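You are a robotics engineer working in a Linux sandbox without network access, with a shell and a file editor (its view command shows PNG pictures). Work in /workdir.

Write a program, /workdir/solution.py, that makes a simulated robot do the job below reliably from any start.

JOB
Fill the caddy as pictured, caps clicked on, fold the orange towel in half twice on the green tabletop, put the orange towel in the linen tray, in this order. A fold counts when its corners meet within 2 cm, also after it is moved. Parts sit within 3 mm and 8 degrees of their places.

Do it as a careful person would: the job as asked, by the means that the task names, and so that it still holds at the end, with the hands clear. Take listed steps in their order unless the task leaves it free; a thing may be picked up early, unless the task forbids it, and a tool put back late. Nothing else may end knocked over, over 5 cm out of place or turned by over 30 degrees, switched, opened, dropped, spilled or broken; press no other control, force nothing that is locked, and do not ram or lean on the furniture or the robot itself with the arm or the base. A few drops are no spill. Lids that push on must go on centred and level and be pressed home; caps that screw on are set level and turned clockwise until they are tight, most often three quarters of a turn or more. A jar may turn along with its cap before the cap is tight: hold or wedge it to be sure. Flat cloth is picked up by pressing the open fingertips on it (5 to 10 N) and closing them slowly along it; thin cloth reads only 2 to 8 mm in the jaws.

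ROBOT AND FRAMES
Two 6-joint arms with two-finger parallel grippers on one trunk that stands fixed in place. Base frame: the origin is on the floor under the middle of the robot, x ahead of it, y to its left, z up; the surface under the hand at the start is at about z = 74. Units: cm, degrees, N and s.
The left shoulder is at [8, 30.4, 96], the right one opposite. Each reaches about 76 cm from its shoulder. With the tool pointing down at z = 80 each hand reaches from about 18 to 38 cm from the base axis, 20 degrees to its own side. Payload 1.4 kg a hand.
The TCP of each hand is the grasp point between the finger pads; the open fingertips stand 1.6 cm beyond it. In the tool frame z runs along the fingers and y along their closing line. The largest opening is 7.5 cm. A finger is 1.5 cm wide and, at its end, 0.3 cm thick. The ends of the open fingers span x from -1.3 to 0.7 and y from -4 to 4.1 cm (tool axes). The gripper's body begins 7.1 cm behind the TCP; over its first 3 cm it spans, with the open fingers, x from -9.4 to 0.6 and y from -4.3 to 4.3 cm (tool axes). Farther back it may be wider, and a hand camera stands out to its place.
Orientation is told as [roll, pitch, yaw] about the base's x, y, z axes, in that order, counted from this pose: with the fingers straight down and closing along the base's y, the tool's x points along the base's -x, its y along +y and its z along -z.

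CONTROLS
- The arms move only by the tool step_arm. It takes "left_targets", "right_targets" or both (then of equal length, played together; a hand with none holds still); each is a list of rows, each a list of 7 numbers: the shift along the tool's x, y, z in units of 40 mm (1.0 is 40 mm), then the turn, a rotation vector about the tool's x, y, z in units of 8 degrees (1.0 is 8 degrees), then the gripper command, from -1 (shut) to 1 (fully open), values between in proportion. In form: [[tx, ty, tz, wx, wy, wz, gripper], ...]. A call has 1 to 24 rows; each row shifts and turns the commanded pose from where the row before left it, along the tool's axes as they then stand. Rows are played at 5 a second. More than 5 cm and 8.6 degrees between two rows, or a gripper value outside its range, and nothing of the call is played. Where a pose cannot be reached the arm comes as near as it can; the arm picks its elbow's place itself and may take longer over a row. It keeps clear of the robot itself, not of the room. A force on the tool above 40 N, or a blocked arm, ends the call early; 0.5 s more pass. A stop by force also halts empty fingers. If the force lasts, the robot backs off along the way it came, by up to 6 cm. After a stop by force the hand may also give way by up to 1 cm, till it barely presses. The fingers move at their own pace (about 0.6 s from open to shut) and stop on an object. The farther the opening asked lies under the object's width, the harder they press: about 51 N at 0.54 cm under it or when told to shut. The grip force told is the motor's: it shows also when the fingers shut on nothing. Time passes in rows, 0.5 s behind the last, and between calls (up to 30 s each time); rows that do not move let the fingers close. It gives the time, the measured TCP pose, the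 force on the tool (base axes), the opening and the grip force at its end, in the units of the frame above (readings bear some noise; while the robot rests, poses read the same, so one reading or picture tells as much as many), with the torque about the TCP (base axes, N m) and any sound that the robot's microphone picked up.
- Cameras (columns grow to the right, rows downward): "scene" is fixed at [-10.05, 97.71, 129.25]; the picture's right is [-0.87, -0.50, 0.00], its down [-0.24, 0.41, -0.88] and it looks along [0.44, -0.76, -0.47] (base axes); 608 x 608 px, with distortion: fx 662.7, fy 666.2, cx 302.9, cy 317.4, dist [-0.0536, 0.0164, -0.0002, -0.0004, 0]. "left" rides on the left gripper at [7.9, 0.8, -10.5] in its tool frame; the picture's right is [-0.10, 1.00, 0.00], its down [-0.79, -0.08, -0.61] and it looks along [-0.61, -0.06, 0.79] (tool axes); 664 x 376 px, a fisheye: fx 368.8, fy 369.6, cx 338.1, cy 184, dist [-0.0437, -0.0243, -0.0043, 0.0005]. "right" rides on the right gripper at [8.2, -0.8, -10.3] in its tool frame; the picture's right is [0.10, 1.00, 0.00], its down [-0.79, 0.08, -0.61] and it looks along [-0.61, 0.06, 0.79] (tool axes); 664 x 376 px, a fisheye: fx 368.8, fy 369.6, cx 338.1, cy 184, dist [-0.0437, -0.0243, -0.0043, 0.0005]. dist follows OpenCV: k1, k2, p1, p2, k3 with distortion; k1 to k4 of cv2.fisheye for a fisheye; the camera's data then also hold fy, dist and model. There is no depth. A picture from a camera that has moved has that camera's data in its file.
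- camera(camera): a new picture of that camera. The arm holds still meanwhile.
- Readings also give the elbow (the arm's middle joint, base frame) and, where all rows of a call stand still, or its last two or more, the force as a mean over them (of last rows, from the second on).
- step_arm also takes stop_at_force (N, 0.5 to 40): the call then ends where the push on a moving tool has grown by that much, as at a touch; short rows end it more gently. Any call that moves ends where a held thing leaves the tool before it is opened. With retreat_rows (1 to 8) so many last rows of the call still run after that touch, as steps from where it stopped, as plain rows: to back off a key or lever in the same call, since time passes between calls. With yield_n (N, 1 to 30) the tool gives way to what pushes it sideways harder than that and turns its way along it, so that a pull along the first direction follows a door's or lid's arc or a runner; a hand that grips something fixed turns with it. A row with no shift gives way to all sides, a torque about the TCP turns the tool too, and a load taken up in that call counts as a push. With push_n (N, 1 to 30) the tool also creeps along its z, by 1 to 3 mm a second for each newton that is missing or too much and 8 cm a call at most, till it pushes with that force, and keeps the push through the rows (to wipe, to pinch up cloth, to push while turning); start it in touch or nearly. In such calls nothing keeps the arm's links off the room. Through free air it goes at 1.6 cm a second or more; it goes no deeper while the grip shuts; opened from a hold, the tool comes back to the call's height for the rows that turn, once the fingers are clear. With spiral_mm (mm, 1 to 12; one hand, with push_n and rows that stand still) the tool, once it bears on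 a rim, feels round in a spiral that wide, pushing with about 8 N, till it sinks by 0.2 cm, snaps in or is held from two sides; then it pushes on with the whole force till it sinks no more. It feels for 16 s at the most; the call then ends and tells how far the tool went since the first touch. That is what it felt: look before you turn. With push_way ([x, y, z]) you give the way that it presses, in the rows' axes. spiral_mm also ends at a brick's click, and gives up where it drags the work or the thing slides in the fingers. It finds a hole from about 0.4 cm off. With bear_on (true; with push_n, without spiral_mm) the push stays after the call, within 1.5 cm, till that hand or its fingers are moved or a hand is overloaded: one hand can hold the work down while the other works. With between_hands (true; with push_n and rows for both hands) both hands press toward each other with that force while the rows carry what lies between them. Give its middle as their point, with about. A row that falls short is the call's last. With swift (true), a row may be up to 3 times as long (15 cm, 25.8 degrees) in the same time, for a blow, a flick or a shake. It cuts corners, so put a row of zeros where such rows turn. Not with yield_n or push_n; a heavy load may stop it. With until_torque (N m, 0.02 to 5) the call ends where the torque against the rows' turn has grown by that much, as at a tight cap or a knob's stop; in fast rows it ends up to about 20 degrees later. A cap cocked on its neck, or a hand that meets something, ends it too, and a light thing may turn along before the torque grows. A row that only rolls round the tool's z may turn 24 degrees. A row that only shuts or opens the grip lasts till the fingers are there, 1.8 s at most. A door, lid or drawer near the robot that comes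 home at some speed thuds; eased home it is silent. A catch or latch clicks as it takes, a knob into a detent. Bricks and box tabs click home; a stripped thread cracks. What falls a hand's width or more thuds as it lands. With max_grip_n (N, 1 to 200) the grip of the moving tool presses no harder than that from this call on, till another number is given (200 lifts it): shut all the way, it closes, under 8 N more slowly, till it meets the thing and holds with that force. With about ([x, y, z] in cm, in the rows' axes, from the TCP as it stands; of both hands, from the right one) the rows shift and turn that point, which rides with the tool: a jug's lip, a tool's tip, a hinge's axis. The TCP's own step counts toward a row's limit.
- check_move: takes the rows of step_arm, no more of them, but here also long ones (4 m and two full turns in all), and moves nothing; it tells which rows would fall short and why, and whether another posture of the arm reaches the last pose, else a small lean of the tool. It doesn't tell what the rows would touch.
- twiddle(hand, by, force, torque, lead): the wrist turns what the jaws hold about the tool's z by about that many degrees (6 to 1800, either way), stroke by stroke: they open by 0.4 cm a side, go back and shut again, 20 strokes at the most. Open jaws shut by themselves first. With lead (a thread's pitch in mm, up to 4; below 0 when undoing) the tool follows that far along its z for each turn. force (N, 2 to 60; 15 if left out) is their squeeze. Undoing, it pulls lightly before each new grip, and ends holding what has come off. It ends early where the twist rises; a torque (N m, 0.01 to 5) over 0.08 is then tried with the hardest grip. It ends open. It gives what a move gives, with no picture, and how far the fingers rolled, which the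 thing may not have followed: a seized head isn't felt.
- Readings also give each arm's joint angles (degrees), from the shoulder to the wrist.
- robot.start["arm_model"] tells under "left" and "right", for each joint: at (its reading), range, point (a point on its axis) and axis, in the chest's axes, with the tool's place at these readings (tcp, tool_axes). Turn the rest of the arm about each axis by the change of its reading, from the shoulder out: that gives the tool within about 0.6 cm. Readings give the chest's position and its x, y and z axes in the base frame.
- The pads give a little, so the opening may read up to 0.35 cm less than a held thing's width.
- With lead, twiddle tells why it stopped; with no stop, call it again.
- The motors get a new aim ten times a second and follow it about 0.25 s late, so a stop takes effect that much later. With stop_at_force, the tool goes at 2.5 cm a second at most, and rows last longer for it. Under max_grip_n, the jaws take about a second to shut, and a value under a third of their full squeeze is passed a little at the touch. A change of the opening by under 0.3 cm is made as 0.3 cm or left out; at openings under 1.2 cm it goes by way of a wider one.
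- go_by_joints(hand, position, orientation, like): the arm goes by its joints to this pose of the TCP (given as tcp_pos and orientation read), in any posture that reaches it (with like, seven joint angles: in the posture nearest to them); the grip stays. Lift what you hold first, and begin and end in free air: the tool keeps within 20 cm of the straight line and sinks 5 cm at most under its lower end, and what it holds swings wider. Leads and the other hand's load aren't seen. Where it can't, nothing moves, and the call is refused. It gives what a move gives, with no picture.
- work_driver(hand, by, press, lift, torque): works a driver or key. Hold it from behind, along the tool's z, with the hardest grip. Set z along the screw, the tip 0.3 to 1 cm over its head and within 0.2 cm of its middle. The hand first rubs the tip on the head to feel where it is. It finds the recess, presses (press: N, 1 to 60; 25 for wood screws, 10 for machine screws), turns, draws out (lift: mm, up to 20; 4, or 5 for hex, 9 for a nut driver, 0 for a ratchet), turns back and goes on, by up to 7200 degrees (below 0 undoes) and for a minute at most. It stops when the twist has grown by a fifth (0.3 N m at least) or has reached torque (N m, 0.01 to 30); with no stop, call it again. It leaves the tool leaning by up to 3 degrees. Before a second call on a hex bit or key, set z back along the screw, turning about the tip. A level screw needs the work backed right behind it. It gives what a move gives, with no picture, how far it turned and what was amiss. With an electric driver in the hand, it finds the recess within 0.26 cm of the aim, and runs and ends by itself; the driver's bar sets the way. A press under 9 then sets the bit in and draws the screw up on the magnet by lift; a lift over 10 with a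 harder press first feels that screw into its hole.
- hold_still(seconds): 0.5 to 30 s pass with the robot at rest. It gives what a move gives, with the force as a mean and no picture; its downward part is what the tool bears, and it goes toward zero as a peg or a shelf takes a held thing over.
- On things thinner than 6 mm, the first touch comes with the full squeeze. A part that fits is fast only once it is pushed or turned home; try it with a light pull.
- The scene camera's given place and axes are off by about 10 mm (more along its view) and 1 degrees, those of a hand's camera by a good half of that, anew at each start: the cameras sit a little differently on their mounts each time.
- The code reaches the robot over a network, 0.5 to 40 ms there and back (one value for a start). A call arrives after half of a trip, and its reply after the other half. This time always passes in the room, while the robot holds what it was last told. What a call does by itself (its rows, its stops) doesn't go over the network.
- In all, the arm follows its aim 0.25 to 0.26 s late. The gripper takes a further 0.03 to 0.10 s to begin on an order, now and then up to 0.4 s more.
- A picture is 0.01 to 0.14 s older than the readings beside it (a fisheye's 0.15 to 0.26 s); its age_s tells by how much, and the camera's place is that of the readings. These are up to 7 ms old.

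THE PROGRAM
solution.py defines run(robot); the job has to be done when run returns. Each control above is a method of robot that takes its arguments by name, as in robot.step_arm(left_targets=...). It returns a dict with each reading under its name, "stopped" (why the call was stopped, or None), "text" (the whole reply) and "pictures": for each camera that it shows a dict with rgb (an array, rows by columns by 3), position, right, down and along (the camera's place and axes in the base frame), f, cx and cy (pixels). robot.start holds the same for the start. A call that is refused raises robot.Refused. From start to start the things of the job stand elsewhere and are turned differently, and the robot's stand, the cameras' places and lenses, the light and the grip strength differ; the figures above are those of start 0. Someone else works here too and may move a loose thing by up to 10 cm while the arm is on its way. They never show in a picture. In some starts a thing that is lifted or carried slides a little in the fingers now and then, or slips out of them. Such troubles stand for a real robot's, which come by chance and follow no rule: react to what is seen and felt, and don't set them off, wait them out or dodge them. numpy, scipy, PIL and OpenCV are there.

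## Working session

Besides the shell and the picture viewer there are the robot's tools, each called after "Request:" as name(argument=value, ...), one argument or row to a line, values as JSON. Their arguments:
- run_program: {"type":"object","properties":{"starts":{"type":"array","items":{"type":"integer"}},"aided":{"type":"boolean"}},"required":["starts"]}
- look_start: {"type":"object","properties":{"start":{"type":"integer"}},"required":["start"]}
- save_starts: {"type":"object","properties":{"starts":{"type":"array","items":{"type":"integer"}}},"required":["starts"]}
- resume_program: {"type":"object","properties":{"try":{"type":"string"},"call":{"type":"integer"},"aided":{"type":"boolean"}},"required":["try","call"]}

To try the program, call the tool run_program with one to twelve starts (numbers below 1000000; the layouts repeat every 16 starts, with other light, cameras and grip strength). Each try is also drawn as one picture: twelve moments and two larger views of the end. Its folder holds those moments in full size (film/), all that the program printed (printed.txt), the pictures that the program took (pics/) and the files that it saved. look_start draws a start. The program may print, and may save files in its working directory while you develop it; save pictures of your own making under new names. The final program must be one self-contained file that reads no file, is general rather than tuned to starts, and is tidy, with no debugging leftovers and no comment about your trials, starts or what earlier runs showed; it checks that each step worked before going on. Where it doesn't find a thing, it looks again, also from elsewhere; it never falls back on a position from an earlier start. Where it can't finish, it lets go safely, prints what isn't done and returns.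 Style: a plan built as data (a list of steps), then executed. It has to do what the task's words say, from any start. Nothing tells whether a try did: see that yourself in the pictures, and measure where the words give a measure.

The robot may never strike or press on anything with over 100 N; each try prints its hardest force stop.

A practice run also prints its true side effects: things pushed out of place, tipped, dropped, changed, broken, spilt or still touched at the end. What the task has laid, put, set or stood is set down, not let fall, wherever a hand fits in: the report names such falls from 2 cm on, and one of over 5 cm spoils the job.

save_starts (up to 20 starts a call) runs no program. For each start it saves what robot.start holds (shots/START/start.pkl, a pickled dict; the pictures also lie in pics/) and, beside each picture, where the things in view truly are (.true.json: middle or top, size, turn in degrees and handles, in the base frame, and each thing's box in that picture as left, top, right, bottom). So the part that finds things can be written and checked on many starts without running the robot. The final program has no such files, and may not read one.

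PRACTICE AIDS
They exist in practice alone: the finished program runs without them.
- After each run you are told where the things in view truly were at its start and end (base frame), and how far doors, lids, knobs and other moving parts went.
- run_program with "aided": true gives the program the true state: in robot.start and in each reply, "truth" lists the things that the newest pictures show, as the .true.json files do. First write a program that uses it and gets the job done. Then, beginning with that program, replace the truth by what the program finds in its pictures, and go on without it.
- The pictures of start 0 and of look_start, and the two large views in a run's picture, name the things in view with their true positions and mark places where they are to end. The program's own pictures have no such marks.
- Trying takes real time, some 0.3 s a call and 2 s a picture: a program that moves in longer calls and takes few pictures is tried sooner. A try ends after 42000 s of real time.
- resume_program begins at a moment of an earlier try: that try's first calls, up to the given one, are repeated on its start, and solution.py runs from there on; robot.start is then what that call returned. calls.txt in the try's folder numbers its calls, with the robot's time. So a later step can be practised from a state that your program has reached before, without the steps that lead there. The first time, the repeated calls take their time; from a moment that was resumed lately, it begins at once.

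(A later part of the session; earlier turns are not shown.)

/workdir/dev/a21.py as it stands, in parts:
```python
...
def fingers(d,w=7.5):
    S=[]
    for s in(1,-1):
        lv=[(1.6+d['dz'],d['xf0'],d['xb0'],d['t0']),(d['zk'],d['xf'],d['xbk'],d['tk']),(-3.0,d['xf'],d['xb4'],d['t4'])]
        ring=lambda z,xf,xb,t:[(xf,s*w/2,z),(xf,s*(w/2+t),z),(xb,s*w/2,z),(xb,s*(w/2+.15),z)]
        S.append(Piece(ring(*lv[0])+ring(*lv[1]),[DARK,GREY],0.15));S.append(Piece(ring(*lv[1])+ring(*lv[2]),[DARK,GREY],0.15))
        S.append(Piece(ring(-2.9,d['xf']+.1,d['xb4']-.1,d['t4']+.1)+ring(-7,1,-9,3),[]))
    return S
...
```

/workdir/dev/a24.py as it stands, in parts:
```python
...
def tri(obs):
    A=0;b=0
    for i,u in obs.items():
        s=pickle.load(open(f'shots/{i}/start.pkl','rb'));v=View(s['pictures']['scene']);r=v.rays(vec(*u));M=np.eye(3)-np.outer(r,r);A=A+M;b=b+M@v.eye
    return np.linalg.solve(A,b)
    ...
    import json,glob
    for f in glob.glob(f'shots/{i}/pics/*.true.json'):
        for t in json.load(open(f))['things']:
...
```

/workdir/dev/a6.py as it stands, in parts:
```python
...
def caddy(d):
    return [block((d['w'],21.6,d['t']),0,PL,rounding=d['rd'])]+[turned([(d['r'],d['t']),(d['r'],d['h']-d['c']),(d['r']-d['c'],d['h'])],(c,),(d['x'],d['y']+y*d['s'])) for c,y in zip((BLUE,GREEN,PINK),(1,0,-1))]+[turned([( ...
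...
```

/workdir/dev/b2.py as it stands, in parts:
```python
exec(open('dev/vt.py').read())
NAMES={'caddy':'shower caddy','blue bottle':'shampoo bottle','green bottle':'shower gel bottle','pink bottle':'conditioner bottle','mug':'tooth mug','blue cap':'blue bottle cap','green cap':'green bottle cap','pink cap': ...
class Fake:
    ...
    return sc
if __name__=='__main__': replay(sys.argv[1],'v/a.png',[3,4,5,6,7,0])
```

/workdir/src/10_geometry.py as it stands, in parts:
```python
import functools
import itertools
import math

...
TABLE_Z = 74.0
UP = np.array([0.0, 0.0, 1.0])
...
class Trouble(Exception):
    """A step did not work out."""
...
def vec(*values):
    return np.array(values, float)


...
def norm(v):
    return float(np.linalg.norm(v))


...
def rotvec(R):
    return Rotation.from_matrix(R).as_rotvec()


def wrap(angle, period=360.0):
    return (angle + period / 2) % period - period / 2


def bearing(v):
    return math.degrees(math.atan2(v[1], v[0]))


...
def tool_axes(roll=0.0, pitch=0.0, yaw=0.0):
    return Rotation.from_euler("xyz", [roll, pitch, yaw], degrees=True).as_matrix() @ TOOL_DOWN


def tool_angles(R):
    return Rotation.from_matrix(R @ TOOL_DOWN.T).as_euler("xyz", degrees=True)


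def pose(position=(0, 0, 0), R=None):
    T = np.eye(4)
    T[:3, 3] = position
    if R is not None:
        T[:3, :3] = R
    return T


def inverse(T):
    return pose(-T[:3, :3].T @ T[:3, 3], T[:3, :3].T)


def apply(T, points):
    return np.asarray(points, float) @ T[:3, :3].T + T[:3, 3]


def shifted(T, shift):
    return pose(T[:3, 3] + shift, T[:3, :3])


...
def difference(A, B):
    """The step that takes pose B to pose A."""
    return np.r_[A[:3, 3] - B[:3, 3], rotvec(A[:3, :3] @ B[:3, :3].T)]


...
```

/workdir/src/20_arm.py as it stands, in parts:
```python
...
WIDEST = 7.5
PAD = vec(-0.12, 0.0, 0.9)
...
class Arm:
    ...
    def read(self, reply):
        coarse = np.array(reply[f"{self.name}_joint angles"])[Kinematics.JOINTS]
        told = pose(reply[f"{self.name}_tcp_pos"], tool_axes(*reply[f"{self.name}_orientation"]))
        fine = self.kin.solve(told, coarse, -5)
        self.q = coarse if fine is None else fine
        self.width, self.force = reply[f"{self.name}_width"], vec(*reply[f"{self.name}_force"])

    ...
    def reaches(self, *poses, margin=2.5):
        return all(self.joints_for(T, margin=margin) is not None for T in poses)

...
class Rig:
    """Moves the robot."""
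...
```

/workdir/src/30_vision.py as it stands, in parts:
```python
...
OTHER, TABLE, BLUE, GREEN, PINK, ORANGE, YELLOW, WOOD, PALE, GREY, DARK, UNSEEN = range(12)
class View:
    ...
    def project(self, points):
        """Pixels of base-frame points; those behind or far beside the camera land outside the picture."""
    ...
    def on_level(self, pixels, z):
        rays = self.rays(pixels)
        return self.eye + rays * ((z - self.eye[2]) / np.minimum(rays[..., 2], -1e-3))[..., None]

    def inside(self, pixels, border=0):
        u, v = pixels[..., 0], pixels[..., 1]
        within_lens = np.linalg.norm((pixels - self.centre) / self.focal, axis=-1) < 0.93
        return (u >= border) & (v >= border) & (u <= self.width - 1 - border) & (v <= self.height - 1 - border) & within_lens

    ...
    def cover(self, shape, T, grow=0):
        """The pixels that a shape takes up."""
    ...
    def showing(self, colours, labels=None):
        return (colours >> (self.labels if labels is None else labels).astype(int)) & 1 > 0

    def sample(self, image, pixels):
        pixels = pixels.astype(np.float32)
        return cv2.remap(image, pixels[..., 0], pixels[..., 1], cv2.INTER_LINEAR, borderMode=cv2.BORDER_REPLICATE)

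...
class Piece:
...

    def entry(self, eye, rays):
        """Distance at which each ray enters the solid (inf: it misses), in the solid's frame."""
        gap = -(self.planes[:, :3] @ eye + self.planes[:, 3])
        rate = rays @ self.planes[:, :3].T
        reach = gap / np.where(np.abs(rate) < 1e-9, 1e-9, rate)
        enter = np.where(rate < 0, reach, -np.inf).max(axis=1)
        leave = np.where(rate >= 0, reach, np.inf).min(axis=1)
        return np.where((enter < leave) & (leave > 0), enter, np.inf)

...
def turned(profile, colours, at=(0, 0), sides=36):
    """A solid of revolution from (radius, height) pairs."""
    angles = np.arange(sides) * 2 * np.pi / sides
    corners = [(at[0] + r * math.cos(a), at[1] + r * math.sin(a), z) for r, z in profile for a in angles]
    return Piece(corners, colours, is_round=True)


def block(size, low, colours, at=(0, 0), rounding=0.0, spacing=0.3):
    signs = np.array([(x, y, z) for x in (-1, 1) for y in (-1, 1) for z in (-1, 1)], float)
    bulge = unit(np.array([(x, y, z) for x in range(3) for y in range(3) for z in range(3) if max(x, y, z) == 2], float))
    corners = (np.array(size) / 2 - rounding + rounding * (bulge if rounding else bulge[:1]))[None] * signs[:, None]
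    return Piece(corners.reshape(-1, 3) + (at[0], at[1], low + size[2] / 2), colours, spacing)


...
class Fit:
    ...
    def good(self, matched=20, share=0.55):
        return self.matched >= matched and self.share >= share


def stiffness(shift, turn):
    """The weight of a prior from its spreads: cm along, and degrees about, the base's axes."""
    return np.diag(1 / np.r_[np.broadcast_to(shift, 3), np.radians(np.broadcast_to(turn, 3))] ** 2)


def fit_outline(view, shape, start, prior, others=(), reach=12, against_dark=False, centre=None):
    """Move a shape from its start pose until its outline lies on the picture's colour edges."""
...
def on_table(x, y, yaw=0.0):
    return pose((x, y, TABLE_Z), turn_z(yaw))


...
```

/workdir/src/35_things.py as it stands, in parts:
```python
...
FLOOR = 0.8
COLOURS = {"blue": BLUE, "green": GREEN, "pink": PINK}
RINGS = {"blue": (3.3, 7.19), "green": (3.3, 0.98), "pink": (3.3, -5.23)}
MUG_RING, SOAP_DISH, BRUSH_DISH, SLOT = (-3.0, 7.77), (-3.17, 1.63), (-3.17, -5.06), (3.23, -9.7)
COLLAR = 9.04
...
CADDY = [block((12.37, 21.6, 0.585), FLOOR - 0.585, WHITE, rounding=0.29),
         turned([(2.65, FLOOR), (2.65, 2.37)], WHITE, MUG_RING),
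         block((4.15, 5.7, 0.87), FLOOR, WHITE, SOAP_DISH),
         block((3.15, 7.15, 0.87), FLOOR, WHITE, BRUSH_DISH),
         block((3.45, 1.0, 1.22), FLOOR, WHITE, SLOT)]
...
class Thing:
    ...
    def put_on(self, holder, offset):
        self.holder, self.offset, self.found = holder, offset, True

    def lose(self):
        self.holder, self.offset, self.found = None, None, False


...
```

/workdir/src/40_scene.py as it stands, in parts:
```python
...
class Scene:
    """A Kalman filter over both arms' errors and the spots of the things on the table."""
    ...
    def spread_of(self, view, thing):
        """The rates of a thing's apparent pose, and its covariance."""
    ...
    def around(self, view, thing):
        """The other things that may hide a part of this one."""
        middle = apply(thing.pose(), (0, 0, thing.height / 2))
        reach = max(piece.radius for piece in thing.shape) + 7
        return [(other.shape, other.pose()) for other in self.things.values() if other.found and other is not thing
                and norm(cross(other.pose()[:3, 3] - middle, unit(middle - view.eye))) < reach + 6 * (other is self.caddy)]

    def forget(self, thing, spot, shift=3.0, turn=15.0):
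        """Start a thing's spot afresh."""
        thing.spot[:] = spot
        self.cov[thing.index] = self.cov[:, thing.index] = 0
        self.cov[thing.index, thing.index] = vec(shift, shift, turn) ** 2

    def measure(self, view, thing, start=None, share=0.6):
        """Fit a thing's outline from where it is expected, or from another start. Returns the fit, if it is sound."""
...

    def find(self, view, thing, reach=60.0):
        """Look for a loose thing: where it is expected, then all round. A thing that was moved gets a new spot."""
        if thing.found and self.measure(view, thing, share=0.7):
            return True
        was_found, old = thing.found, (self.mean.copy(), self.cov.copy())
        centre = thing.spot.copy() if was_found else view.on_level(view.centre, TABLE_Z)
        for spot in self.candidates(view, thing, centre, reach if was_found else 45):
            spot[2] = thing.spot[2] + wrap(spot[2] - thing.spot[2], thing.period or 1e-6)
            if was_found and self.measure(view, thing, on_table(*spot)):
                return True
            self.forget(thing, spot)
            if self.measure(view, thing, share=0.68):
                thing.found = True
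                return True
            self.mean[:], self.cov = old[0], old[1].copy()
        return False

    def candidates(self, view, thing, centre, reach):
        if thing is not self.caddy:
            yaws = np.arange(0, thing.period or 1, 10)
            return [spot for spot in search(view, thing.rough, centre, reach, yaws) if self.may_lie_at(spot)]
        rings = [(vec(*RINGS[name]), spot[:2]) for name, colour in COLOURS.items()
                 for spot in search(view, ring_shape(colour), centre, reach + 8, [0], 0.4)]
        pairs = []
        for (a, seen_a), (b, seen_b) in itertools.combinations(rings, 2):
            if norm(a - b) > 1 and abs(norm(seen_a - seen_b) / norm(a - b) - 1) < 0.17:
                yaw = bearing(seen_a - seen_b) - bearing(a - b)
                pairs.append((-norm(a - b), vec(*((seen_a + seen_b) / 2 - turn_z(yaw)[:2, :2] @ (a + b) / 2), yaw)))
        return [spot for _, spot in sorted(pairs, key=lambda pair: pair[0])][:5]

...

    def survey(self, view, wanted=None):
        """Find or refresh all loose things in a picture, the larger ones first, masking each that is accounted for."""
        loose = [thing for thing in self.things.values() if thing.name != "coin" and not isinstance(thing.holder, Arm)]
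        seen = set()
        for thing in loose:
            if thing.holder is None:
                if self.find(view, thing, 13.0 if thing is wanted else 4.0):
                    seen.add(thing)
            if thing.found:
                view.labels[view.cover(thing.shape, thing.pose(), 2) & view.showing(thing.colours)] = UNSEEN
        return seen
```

View /workdir/v/a.png

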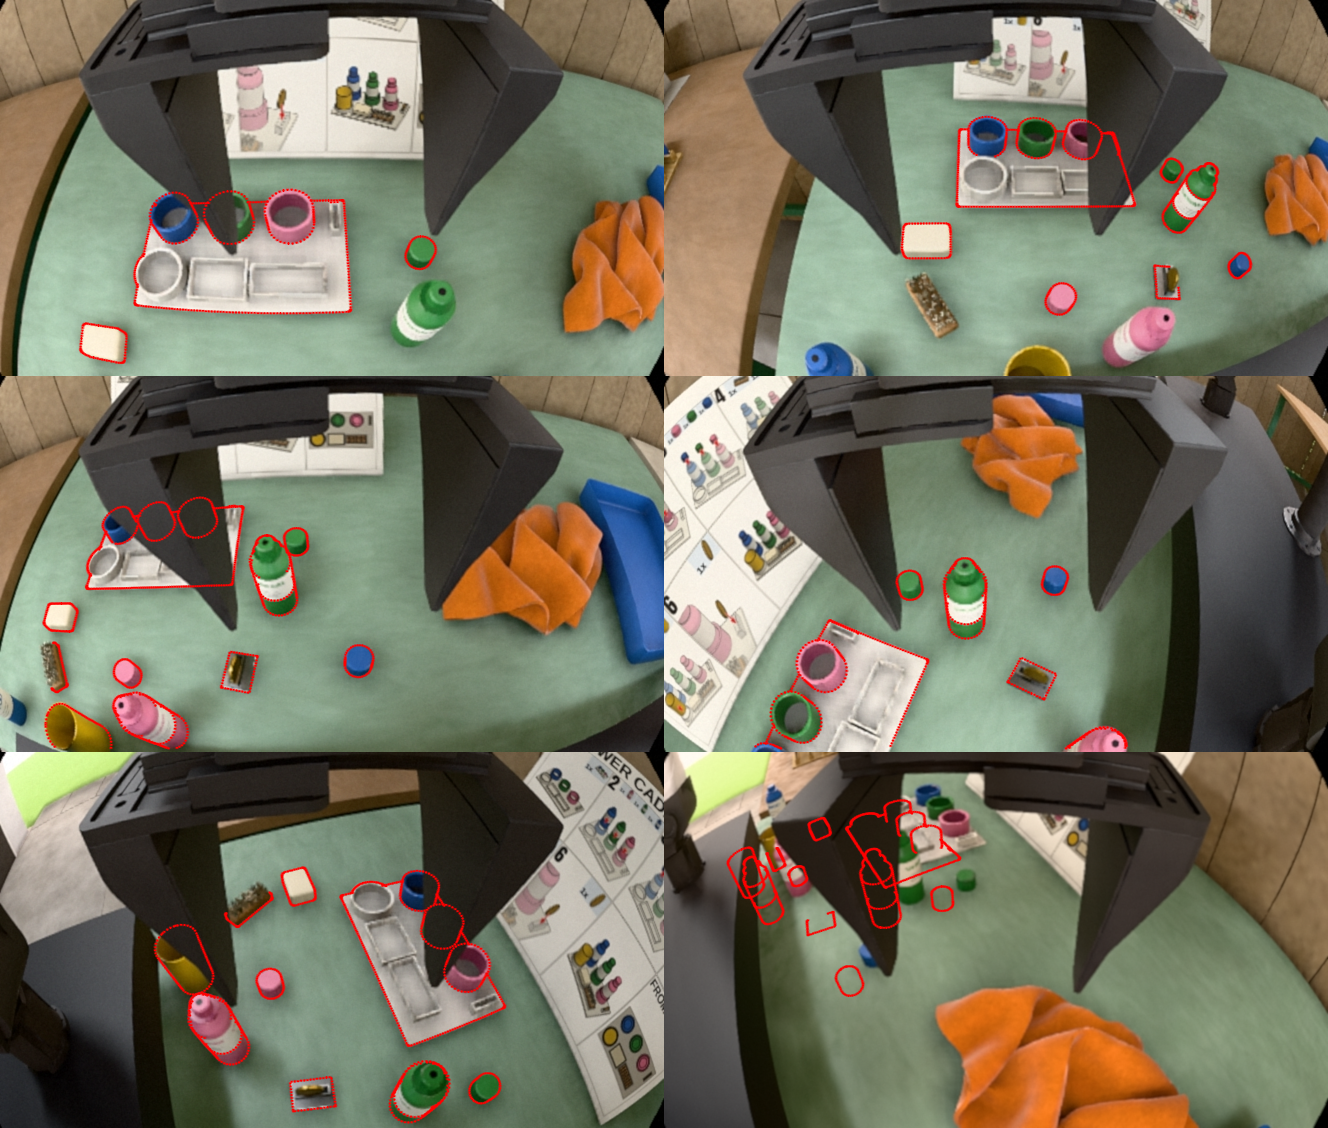

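```bash
cd /workdir && python3 - <<'E'
s=open('src/40_scene.py').read()
a=s.index('    def find(self');b=s.index('    def candidates')
s=s[:a]+'''    def find(self, view, thing, roam=0.0):
        """Look for a loose thing where it is expected, then round about. One that was moved gets a new spot."""
        doubt = 0.0
        if thing.found:
            doubt = math.sqrt(np.trace(self.spread_of(view, thing)[1][:2, :2]))
            if doubt < 1.2 and self.measure(view, thing, share=0.7):
                return True
            centre, reach = thing.spot.copy(), max(roam, 1.5 + 3 * doubt)
        else:
            centre, reach = view.on_level(view.centre, TABLE_Z), 45.0
        old = self.mean.copy(), self.cov.copy()
        spots = self.candidates(view, thing, centre, reach)
        for spot in spots:
            spot[2] = thing.spot[2] + wrap(spot[2] - thing.spot[2], thing.period or 1e-6)
            if thing.found and self.measure(view, thing, on_table(*spot)):
                return True
        for spot in spots if not thing.found or (roam and doubt < 1.2) else []:
            self.forget(thing, spot)
            if self.measure(view, thing, share=0.68):
                thing.found = True
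                return True
            self.mean[:], self.cov = old[0], old[1].copy()
        return False

    def in_plain_sight(self, view, thing):
        """Whether nearly all of a thing would show in a picture."""
        points = np.vstack([piece.corners[::5] for piece in thing.shape])
        eye_level = norm(thing.pose()[:3, 3] - view.eye)
        mask = view.labels == UNSEEN
        for shape, place in self.around(view, thing):
            if norm(place[:3, 3] - view.eye) < eye_level + 3 and shape is not CADDY:
                mask = mask | view.cover(shape, place)
        pixels = view.project(apply(thing.pose(), points))
        hidden = view.sample(mask.astype(np.float32), pixels[None]).ravel() > 0
        return eye_level < 48 and (view.inside(pixels, 4) & ~hidden).mean() > 0.9

'''+s[b:]
a=s.index('    def survey(self')
s=s[:a]+'''    def update(self, view, wanted=None):
        """Find or refresh the loose things in a picture, the larger ones first, masking each that is accounted for."""
        seen = set()
        for thing in self.things.values():
            if thing.holder is None and thing.name != "coin":
                due = thing.found and self.in_plain_sight(view, thing)
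                if self.find(view, thing, 14.0 if due or thing is wanted else 0.0):
                    seen.add(thing)
                elif due and self.shows_table(view, thing):
                    thing.lose()
            if thing.found:
                view.labels[view.cover(thing.shape, thing.pose(), 2) & view.showing(thing.colours)] = UNSEEN
        return seen

    def shows_table(self, view, thing):
        """Whether there is bare table where a thing should surely be."""
        sure = np.trace(self.spread_of(view, thing)[1][:2, :2]) < 0.5
        return sure and (view.labels[view.cover(thing.shape, thing.pose())] == TABLE).mean() > 0.7

    def measure_held(self, view, thing, shift=0.35, turn=4.0):
        """Refit how a thing sits in the fingers. Returns whether it showed."""
        tool, expected = view.arm.pose(), thing.pose()
        grasp = apply(inverse(thing.offset), PAD)
        shape = [piece.moved(-grasp) for piece in thing.shape]
        start = expected @ pose(grasp)
        axes = np.kron(np.eye(2), tool[:3, :3])
        prior = axes @ stiffness((shift, 0.12, shift), (turn / 2, turn, turn / 2)) @ axes.T
        for reach in (12, 30):
            fit = fit_outline(view, shape, start, prior, self.around(view, thing), reach=reach)
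            if fit.good(14, 0.55):
                thing.offset = inverse(tool) @ fit.pose @ pose(-grasp)
                return True
        return False
'''
open('src/40_scene.py','w').write(s)
s=open('src/30_vision.py').read()
s=s.replace('''    def entry(self, eye, rays):''','''    def moved(self, shift):
        piece = copy.copy(self)
        for name in ("corners", "points", "middle", "low", "high"):
            setattr(piece, name, getattr(self, name) + shift)
        piece.planes = np.column_stack([self.planes[:, :3], self.planes[:, 3] - self.planes[:, :3] @ shift])
        return piece

    def entry(self, eye, rays):''')
open('src/30_vision.py','w').write(s)
E
sed -i 's/^import functools$/import copy\nimport functools/; s/^import math$/import math\nfrom collections import namedtuple/' src/10_geometry.py
cat > src/50_reach.py <<'E'
# ---------------------------------------------------------------- room for the hand

CRUISE = 90.0
FURNITURE = [block((40, 90, 11), TABLE_Z, [], (-4.5, 0)), turned([(6, 85), (6, 104)], [], (7, 30.4)),
             turned([(6, 85), (6, 104)], [], (7, -30.4))]


def lattice(x, y, z, spacing=1.2):
    axes = [np.linspace(low, high, 1 + math.ceil((high - low) / spacing)) for low, high in (x, y, z)]
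    return np.stack(np.meshgrid(*axes), axis=-1).reshape(-1, 3)


HAND_BODY = np.vstack([lattice((-10, 1), (-4.3, 4.3), (-6.8, -6.8)), lattice((-10, 1), (-4.3, 4.3), (-9, -9), 2.2),
                       lattice((-7, -1), (-2.9, 2.9), (-20, -11), 3), lattice((7.8, 10.6), (-2, 2), (-13, -10.2), 1.5),
                       lattice((0, 8), (-1, 1), (-12.5, -12.5), 2)])


@functools.lru_cache(maxsize=32)
def finger_points(opening):
    points = []
    for z in np.arange(1.65, -6.5, -0.8):
        back = np.interp(-z, (-1.65, 0.62, 2.9, 4.9, 5.6), (-0.75, -2.55, -4.7, -7.7, -9.6))
        thickness = np.interp(-z, (-1.65, 0.62, 3.0, 6.0), (0.3, 0.7, 1.6, 2.4))
        for x in np.linspace(back, 0.55, 2 + int(0.55 - back)):
            outer = opening / 2 + np.interp(x, (back, 0.55), (0.3 + 0.25 * thickness, thickness))
            points += [(x, side * y, z) for side in (1, -1) for y in (opening / 2, outer)]
    return np.array(points)


def clearance(scene, T, opening, target=None):
    """How near the hand at T comes to anything but the table, and but the thing between its fingers."""
    body = apply(T, HAND_BODY)
    points = np.vstack([body, apply(T, finger_points(round(opening, 1)))])
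    gaps = [piece.gap(points).min() - 1.5 for piece in FURNITURE] + [body[:, 2].min() - TABLE_Z - 0.8]
    if scene.caddy.found:
        local = apply(inverse(scene.caddy.pose()), points)
        gaps.append((0.8 * (7.5 + 0.73 * local[:, 2] - local[:, 0])).min())
    for thing in scene.things.values():
        if thing.found and not isinstance(thing.holder, Arm) and not (target and thing is target.holder):
            local = apply(inverse(thing.pose()), body if thing is target else points)
            local = local[np.linalg.norm(local, axis=1) < 18]
            gaps += [piece.gap(local).min() for piece in thing.shape if len(local) and piece.high[2] > 2 * (thing is scene.caddy)]
    return min(gaps)


def facing(arm, point):
    """The hand's most natural yaw at a point."""
    return float(np.clip(0.6 * bearing(point - arm.kin.points[0]), -45, 45))


def vantage(scene, arm, point, height, pitch=-5.0, yaw=None):
    """A free pose, with the TCP at a height, from which the hand's camera has a point well in view."""
    yaw = facing(arm, point) if yaw is None else yaw
    choices = itertools.product((0, 15, -15, 30, -30, 50, -50, 75, -75, 100, -100), (0, 10, -10, -20, 20), (25, 18, 32), (0, 4))
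    for turn, lean, angle, rise in sorted(choices, key=lambda c: abs(c[0]) + 1.5 * abs(c[1]) + 2 * abs(c[2] - 25) + 6 * c[3]):
        R = tool_axes(0, pitch + lean, yaw + turn)
        eye, ray = R @ arm.mount[:3, 3], R @ vec(-math.sin(math.radians(angle)), 0, math.cos(math.radians(angle)))
        if ray[2] < -0.3:
            T = pose(point - eye - ray * (point[2] - eye[2] - height - rise) / ray[2], R)
            if clearance(scene, T, WIDEST) > 1.5 and arm.reaches(T):
                return T
    raise Trouble(f"the {arm.name} hand finds no place to look at {point.round()} from")


# A grip: the pads' height on the thing, the jaws' width across it for each turn of the hand against it
# (None: any turn), the squeeze, the room left beside the fingers, and the hand's best pitch.
Grip = namedtuple("Grip", "height widths force room pitch")
Hold = namedtuple("Hold", "pick place width opening gap")


def hand_pose(at, grip, roll, pitch, yaw):
    R = tool_axes(roll, pitch, yaw)
    return pose(apply(at, (0, 0, grip.height)) - R @ PAD, R)


def choose_hold(scene, arm, thing, grip, seat, avoid=()):
    """The hand's poses for taking a thing and for seating it upright, with the most room at both ends."""
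    thin = thing.name == "coin"
    lying = thing.pose()

    def best(at, turn, roll, pitch, opening, rise, shun=()):
        ranked = []
        for yaw in range(-120, 121, 10) if turn is None else [wrap(bearing(at[:3, 0]) + turn)]:
            T = hand_pose(at, grip, roll, pitch, yaw)
            gap = clearance(scene, T, opening, thing)
            tried = sum(math.degrees(norm(difference(T, other)[3:])) < 14 for other in shun)
            ranked.append((-comfort(gap) + abs(wrap(yaw - facing(arm, at[:3, 3]))) / 150 + 0.5 * tried, gap, T))
        for cost, gap, T in sorted(ranked, key=lambda entry: entry[0]):
            if gap > -0.6 and arm.reaches(T, shifted(T, rise * UP)):
                return cost, gap, T
        return None

    options = []
    for (turn, width), pitch in itertools.product(grip.widths.items(), range(5, -51, -5)):
        for roll in (0, 4, -4, 8, -8) if thin else (0,) if turn is None else (0, 8, -8):
            places = [best(seat, None if turn is None else turn + flip, roll, pitch, width + 0.6, 4) for flip in (0, 180)[:1 + (turn is not None)]]
            place = min(filter(None, places), key=lambda entry: entry[0], default=None)
            for room, flip in itertools.product((grip.room, 0.55 * grip.room), (0, 180)[:1 + (turn is not None)]) if place else ():
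                opening = min(WIDEST, width + 2 * room)
                pick = best(lying, None if turn is None else turn + flip, 0 if thin else roll, pitch, opening, 6, avoid)
                if pick:
                    cost = pick[0] + place[0] + abs(pitch - grip.pitch) / 50 + abs(roll) / 25 + 0.6 * (grip.room - room)
                    options.append((cost + 0.3 * bool(turn), Hold(pick[2], place[2], width, opening, (pick[1], place[1]))))
    if not options:
        raise Trouble(f"the hand has no room to take and seat the {thing.name}")
    return min(options, key=lambda entry: entry[0])[1]


def comfort(gap):
    return float(np.interp(gap, (-1, 0, 0.6, 1.5), (-6, -2, -0.5, 0)))
E
cat > dev/b3.py <<'E'
exec(open('dev/b2.py').read().split("if __name__")[0])
import json
def truth_of(i):
    th={}
    for f in glob.glob(f'shots/{i}/pics/*.true.json'):
        for t in json.load(open(f))['things']: th[t['name']]=t
    if i==5: th['shower caddy']=dict(centre=[55,41.5],yaw=-90)
    return th
BOT=Grip(6.6,{None:3.8},18,1.2,-10);CAP=Grip(1.3,{None:2.7},30,1.0,-10)
G={'mug':Grip(5.6,{None:4.85},12,1.2,-20),'soap':Grip(1.95,{0:5.0,90:3.4},12,1.0,-20),'brush':Grip(1.4,{0:6.4,90:2.4},15,1.0,-20),'coin':Grip(2.15,{0:0.2},15,1.0,-20)}
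for i in map(int,sys.argv[1:]):
    start=pickle.load(open(f'shots/{i}/start.pkl','rb'));rig=Rig(Fake(start));sc=Scene(rig);th=truth_of(i);T=sc.things
    for n,t in T.items():
        x=th[NAMES[n]];t.spot[:]=[*x['centre'][:2],x['yaw']+90];t.found=True
    T['coin'].put_on(T['coin holder'],pose((0,0,.4)))
    order=[(f'{c} bottle',BOT,'caddy',(*RINGS[c],FLOOR)) for c in COLOURS]+[(f'{c} cap',CAP,f'{c} bottle',(0,0,COLLAR)) for c in COLOURS]+[('soap',G['soap'],'caddy',(*SOAP_DISH,FLOOR)),('brush',G['brush'],'caddy',(*BRUSH_DISH,FLOOR)),('mug',G['mug'],'caddy',(*MUG_RING,FLOOR)),('coin',G['coin'],'caddy',(*SLOT,FLOOR))]
    o=[];t0=time.time()
    for n,g,on,at in order:
        try:
            h=choose_hold(sc,rig.left,T[n],g,T[on].pose()@pose(at));a=tool_angles(h.pick[:3,:3]);b=tool_angles(h.place[:3,:3])
            vantage(sc,rig.left,T[n].pose()[:3,3]+UP*T[n].height/2,CRUISE,a[1],a[2])
            o.append('%s:%d,%d|%d/%d%s%s'%(n[0]+n.split()[-1][:2],round(b[0]),round(a[1]),round(a[2]),round(b[2]),'' if min(h.gap)>.9 else '(%.1f,%.1f)'%h.gap,'n' if h.opening<min(7.5,h.width+2*g.room) else ''))
        except Trouble as e: o.append(n+' FAIL '+str(e)[:20])
        T[n].put_on(T[on],pose(at))
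    print(i,' '.join(o),'%.0fs'%(time.time()-t0))
E
(python3 dev/b3.py 0 1 2 3 4 5 6 7 > v/p1.txt 2>&1 &  python3 dev/b3.py 8 9 10 11 12 13 14 15 > v/p2.txt 2>&1; wait); cat v/p1.txt v/p2.txt
```

```text
0 bbo:0,-10|40/10 gbo:0,-10|-10/10 pbo:0,-5|-40/0(0.6,1.3) bca:0,-5|-40/10(1.9,0.6) gca:0,-10|-10/10(5.2,0.6) pca:0,-5|50/0(1.5,0.6) sso:0,-20|2/0(3.3,0.4) bbr:8,0|32/-90 mmu:0,0|0/0(1.2,0.8) cco:8,5|-10/0(3.2,0.0) 10s
1 bbo:0,-5|10/10 gbo:0,-10|20/10 pbo:0,-10|20/10 bca:0,-10|-90/10(0.6,0.6) gca:0,-10|10/10(3.5,0.6) pca:0,-10|0/0(1.8,0.6) sso:-8,5|6/90 bbr:-8,-20|31/90 mmu:0,-20|-20/10 cco:8,-10|-25/0(3.7,0.0) 11s
2 bbo:0,-10|10/0 gbo:0,-10|-20/0 pbo:0,-10|10/0 bca:0,-10|-40/0(1.5,0.6) gca:0,-10|-10/0(4.0,0.6) pca:0,-10|-60/-10(2.6,0.6) sso:8,-20|-22/-90 bbr:8,-20|-56/-90 mmu:0,-20|20/0 cco:8,-10|-20/0(4.6,0.0) 11s
3 bbo:0,-10|0/0 gbo:0,-10|-10/0 pbo:0,-10|-30/0 bca:0,5|50/-80(0.6,0.6) gca:0,-10|-90/0(0.6,0.6) pca:0,-10|-20/-10(2.7,0.6) sso:8,-20|92/-90 bbr:-8,5|-54/90 mmu:0,-20|10/0 cco:8,-10|-2/0(1.9,0.0) 11s
4 bbo:0,-15|-20/10 gbo:0,-15|20/10 pbo:0,-15|0/10 bca:0,-20|-10/10(1.9,0.5) gca:0,-15|10/0(2.3,0.5) pca:0,-20|-10/0(4.3,0.5) sso:0,-15|-27/0(1.7,0.3) bbr:8,-20|-61/-90 mmu:0,-15|30/0 cco:8,-20|13/0(6.8,-0.0) 11s
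5 bbo:0,-20|20/10 gbo:0,-20|10/10 pbo:0,-15|-10/10 bca:0,-25|40/10(1.7,0.5) gca:0,-20|0/10(3.6,0.5) pca:0,-20|50/0(1.5,0.5) sso:-8,-20|30/90 bbr:-8,-10|-50/90 mmu:0,-20|20/10 cco:8,-10|-23/0(6.8,0.0) 11s
6 bbo:0,-10|40/0 gbo:0,-10|-30/0 pbo:0,-10|-10/0 bca:0,-10|-20/0(5.8,0.6) gca:0,-10|0/-10(1.8,0.6) pca:0,-10|-20/-10(6.8,0.6) sso:8,-20|-67/-90 bbr:8,-20|-87/-90 mmu:0,-20|10/0 coin FAIL the hand has no room 11s
7 bbo:0,-25|30/0 gbo:0,-25|20/10 pbo:0,-25|0/0 bca:0,-30|-20/0(2.1,0.5) gca:0,-30|0/0(2.1,0.5) pca:0,-30|-20/-10(1.9,0.5) sso:0,-15|17/0(1.6,0.3) bbr:8,-20|-40/-90 mmu:0,-20|-10/0 cco:0,-35|24/0(4.7,-0.1) 12s
8 bbo:0,-15|-20/10 gbo:0,-15|0/10 pbo:0,-15|0/10 bca:0,-20|40/10(2.2,0.5) gca:0,-15|20/0(2.6,0.5) pca:0,-15|-30/0(2.0,0.5) sso:8,-20|41/-90 bbr:8,-20|-72/-90 mmu:0,-20|50/10 cco:8,-20|-24/0(6.8,-0.0) 11s
9 bbo:0,-25|10/10 gbo:0,-25|0/10 pbo:0,-25|-20/10 bca:0,-30|30/10(1.6,0.5) gca:0,-30|10/0(3.4,0.5) pca:0,-30|20/0(4.8,0.5) sso:0,-20|49/0(3.0,0.4) bbr:8,-20|-20/-90 mmu:0,-20|-10/10 cco:0,-35|-30/0(4.7,-0.1) 12s
10 bbo:0,-30|-10/10 gbo:0,-25|10/10 pbo:0,-25|-10/10 bca:0,-30|20/10(2.6,0.5) gca:0,-30|0/0(4.0,0.5) pca:0,-30|-20/0(3.7,0.5) sso:-8,-20|36/90 bbr:-8,-20|8/90 mmu:0,-20|20/10 cco:8,-25|-1/0(1.9,-0.1) 12s
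11 bbo:0,-25|-50/10 gbo:0,-25|20/10 pbo:0,-25|10/10 bca:0,-30|-10/10(3.6,0.5) gca:0,-30|-20/0(3.7,0.5) pca:0,-30|50/0(2.3,0.5) sso:0,-20|31/0(3.7,0.4) bbr:8,-20|-88/-90 mmu:0,-20|0/10 cco:0,-35|18/0(4.7,-0.1) 12s
12 bbo:0,-10|-40/0 gbo:0,-5|-40/0(0.8,1.3) pbo:0,-10|10/0 bca:0,-10|-90/0(0.6,0.6) gca:0,-10|-70/-10(1.6,0.6) pca:0,-10|10/-10(2.2,0.6) sso:8,-5|2/-90 bbr:8,-20|-6/-90 mmu:0,-20|-10/0 cco:8,-10|-19/0(7.0,0.0) 11s
13 bbo:0,-20|30/10 gbo:0,-15|-20/10 pbo:0,-15|20/10 bca:0,-20|70/10(2.8,0.5) gca:0,-20|-50/0(1.8,0.5) pca:0,-15|20/0(3.2,0.5) sso:0,-20|-16/0(3.5,0.4) bbr:-8,-20|97/90 mmu:0,-20|-20/10 cco:8,-20|33/0(6.8,-0.0) 11s
14 bbo:0,-10|-10/10 gbo:0,-10|10/10 pbo:0,-10|20/10 bca:0,-10|20/10(1.9,0.6) gca:0,-10|60/10(2.1,0.6) pca:0,-10|0/0(3.5,0.6) sso:-8,5|-32/90 bbr:-8,-20|75/90 mmu:0,-20|20/10 cco:8,5|36/0(3.3,0.0) 10s
15 bbo:0,-10|10/10 gbo:0,-10|20/10 pbo:0,-10|20/0 bca:0,-10|-50/10(2.2,0.6) gca:0,-15|-20/0(3.8,0.5) pca:0,-10|-20/0(2.4,0.6) sso:-8,-20|-59/90 bbr:8,-20|-86/-90 mmu:0,-15|10/0 cco:8,-10|1/0(5.9,0.0) 11s
```

```bash
cd /workdir && python3 - <<'E'
s=open('src/50_reach.py').read()
s=s.replace('''def clearance(scene, T, opening, target=None):
    """How near the hand at T comes to anything but the table, and but the thing between its fingers."""''','''def clearance(scene, T, opening, between=()):
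    """How near the hand at T comes to anything but the table. The fingers may touch what is between them."""''')
s=s.replace('''        if thing.found and not isinstance(thing.holder, Arm) and not (target and thing is target.holder):
            local = apply(inverse(thing.pose()), body if thing is target else points)
            local = local[np.linalg.norm(local, axis=1) < 18]
            gaps += [piece.gap(local).min() for piece in thing.shape if len(local) and piece.high[2] > 2 * (thing is scene.caddy)]
''','''        if thing.found and not isinstance(thing.holder, Arm):
            local = apply(inverse(thing.pose()), body if thing in between else points)
            local = local[np.linalg.norm(local, axis=1) < 18]
            low = 2.1 if thing is scene.caddy else 0.0
            gaps += [piece.gap(local).min() for piece in thing.shape if len(local) and piece.high[2] > low]
''')
a=s.index('Hold = namedtuple')
s=s[:a]+'''
# A hold: the hand's poses in the frames of the thing and of its seat, and the jaws' width on it and before.
Hold = namedtuple("Hold", "pick place width opening gaps")


def comfort(gap):
    return float(np.interp(gap, (-1, 0, 0.5, 1.5), (-6, -2, -0.4, 0)))


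def choose_hold(scene, arm, thing, grip, base, seat, shunned=()):
    """How to take a thing and seat it upright, with the most room for the hand at both ends."""
    thin, lying = thing.name == "coin", thing.pose()
    between = (thing, thing.holder, None if base is scene.caddy else base)

    def best(at, turn, roll, pitch, opening, tried=()):
        ranked, upright = [], bearing(at[:3, 0])
        for yaw in range(-120, 121, 10) if turn is None else [wrap(upright + turn)]:
            R = tool_axes(roll, pitch, yaw)
            T = pose(apply(at, (0, 0, grip.height)) - R @ PAD, R)
            gap = clearance(scene, T, opening, between)
            repeats = sum(math.degrees(norm(rotvec(R @ other.T))) < 14 for other in tried)
            ranked.append((abs(wrap(yaw - facing(arm, at[:3, 3]))) / 150 + 0.5 * repeats - comfort(gap), gap, T))
        for cost, gap, T in sorted(ranked, key=lambda entry: entry[0]):
            if gap > -0.6 and arm.reaches(T, shifted(T, 5 * UP), margin=3.0):
                return cost, gap, inverse(at) @ T
        return math.inf, None, None

    options = []
    for (turn, width), pitch in itertools.product(grip.widths.items(), range(5, -51, -5)):
        turns = [None] if turn is None else [turn, turn + 180]
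        for roll in (0, 3, -3, 6, -6, 9, -9) if thin else (0, 8, -8) if turn else (0,):
            place = min((best(seat, way, roll, pitch, width + 0.5) for way in turns), key=lambda entry: entry[0])
            for room, way in itertools.product((grip.room, 0.55 * grip.room), turns) if place[1] is not None else ():
                opening = min(WIDEST, width + 2 * room)
                pick = best(lying, way, 0 if thin else roll, pitch, opening, shunned)
                cost = pick[0] + place[0] + abs(pitch - grip.pitch) / 60 + abs(roll) / 25 + 0.6 * (grip.room - room)
                options.append((cost + 0.3 * bool(turn), Hold(pick[2], place[2], width, opening, (pick[1], place[1]))))
    cost, hold = min(options, key=lambda entry: entry[0], default=(math.inf, None))
    if cost == math.inf:
        raise Trouble(f"the hand has no room to take and seat the {thing.name}")
    return hold
'''
open('src/50_reach.py','w').write(s)
s=open('dev/b3.py').read()
s=s.replace("g,T[on].pose()@pose(at));a=tool_angles(h.pick[:3,:3]);b=tool_angles(h.place[:3,:3])","g,T[on],T[on].pose()@pose(at));a=tool_angles((T[n].pose()@h.pick)[:3,:3]);b=tool_angles((T[on].pose()@h.place)[:3,:3])").replace('h.gap','h.gaps')
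s=s.replace("o.append('%s:%d","if min(h.gaps)<.9 or n in('soap','brush','coin'): o.append('%s:%d")
open('dev/b3.py','w').write(s)
E
(python3 dev/b3.py 0 1 2 3 4 5 6 7 > v/p1.txt 2>&1 &  python3 dev/b3.py 8 9 10 11 12 13 14 15 > v/p2.txt 2>&1; wait); cat v/p1.txt v/p2.txt
```

```text
0 pbo:0,-5|-40/0(0.6,1.3) sso:0,-20|2/0(3.3,0.4) bbr:8,0|32/-90 mmu:0,0|0/0(1.2,0.7) cco:9,5|-10/0(3.2,0.2) 9s
1 bca:0,-10|-90/10(0.6,2.6) sso:-8,5|6/90 bbr:-8,-20|31/90 cco:9,-10|-25/0(3.7,0.1) 10s
2 sso:0,-20|-22/-90(2.7,0.8) bbr:0,-20|-56/-90(2.8,0.8) cco:0,-45|-20/0(2.0,0.5) 10s
3 bca:0,5|50/-80(0.6,2.9) gca:0,-10|-90/0(0.6,2.6) sso:0,-20|92/-90(3.7,0.8) bbr:-8,5|-54/90 cco:9,-10|-2/0(1.9,0.1) 10s
4 sso:0,-15|-27/0(1.7,0.3) bbr:0,-20|29/0(2.8,0.2) cco:0,-45|13/0(2.0,0.5) 10s
5 sso:-8,-20|30/90 bbr:-8,-10|-50/90 cco:0,-45|-23/0(2.0,0.5) 10s
6 sso:0,-20|-67/-90(6.7,0.8) bbr:0,-20|-87/-90(3.9,0.8) coin FAIL the hand has no room 11s
7 sso:0,-20|17/0(1.1,0.4) bbr:0,-20|-40/-90(5.8,0.8) cco:0,-45|24/0(2.0,0.5) 11s
8 sso:0,-20|-49/0(1.9,0.4) bbr:0,-20|18/0(5.6,0.2) cco:0,-45|-24/0(2.0,0.5) 10s
9 sso:0,-20|49/0(3.0,0.4) bbr:0,-20|-20/-90(5.0,0.8) cco:0,-45|-30/0(2.0,0.5) 11s
10 sso:0,-20|-54/0(2.7,0.4) bbr:0,-20|8/90(3.9,0.9) cco:9,-30|-1/0(1.2,0.5) 11s
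11 sso:0,-20|31/0(3.7,0.4) bbr:0,-20|-88/-90(2.0,0.8) cco:0,-45|18/0(2.0,0.5) 11s
12 gbo:0,-5|-40/0(0.8,1.3) bca:0,-10|-90/0(0.6,2.6) sso:0,-20|92/0(2.0,0.4) bbr:0,-20|-6/-90(5.3,0.8) cco:0,-45|-19/0(2.0,0.5) 10s
13 sso:0,-20|-16/0(3.5,0.4) bbr:0,-20|7/0(3.4,0.2) cco:0,-45|33/0(2.0,0.5) 10s
14 sso:-8,5|-32/90 bbr:0,-20|75/90(4.2,0.9) cco:9,5|36/0(3.3,0.2) 10s
15 sso:-8,-20|-59/90 bbr:0,-20|-86/-90(1.9,0.8) cco:3,-40|1/0(3.3,0.5) 10s
```

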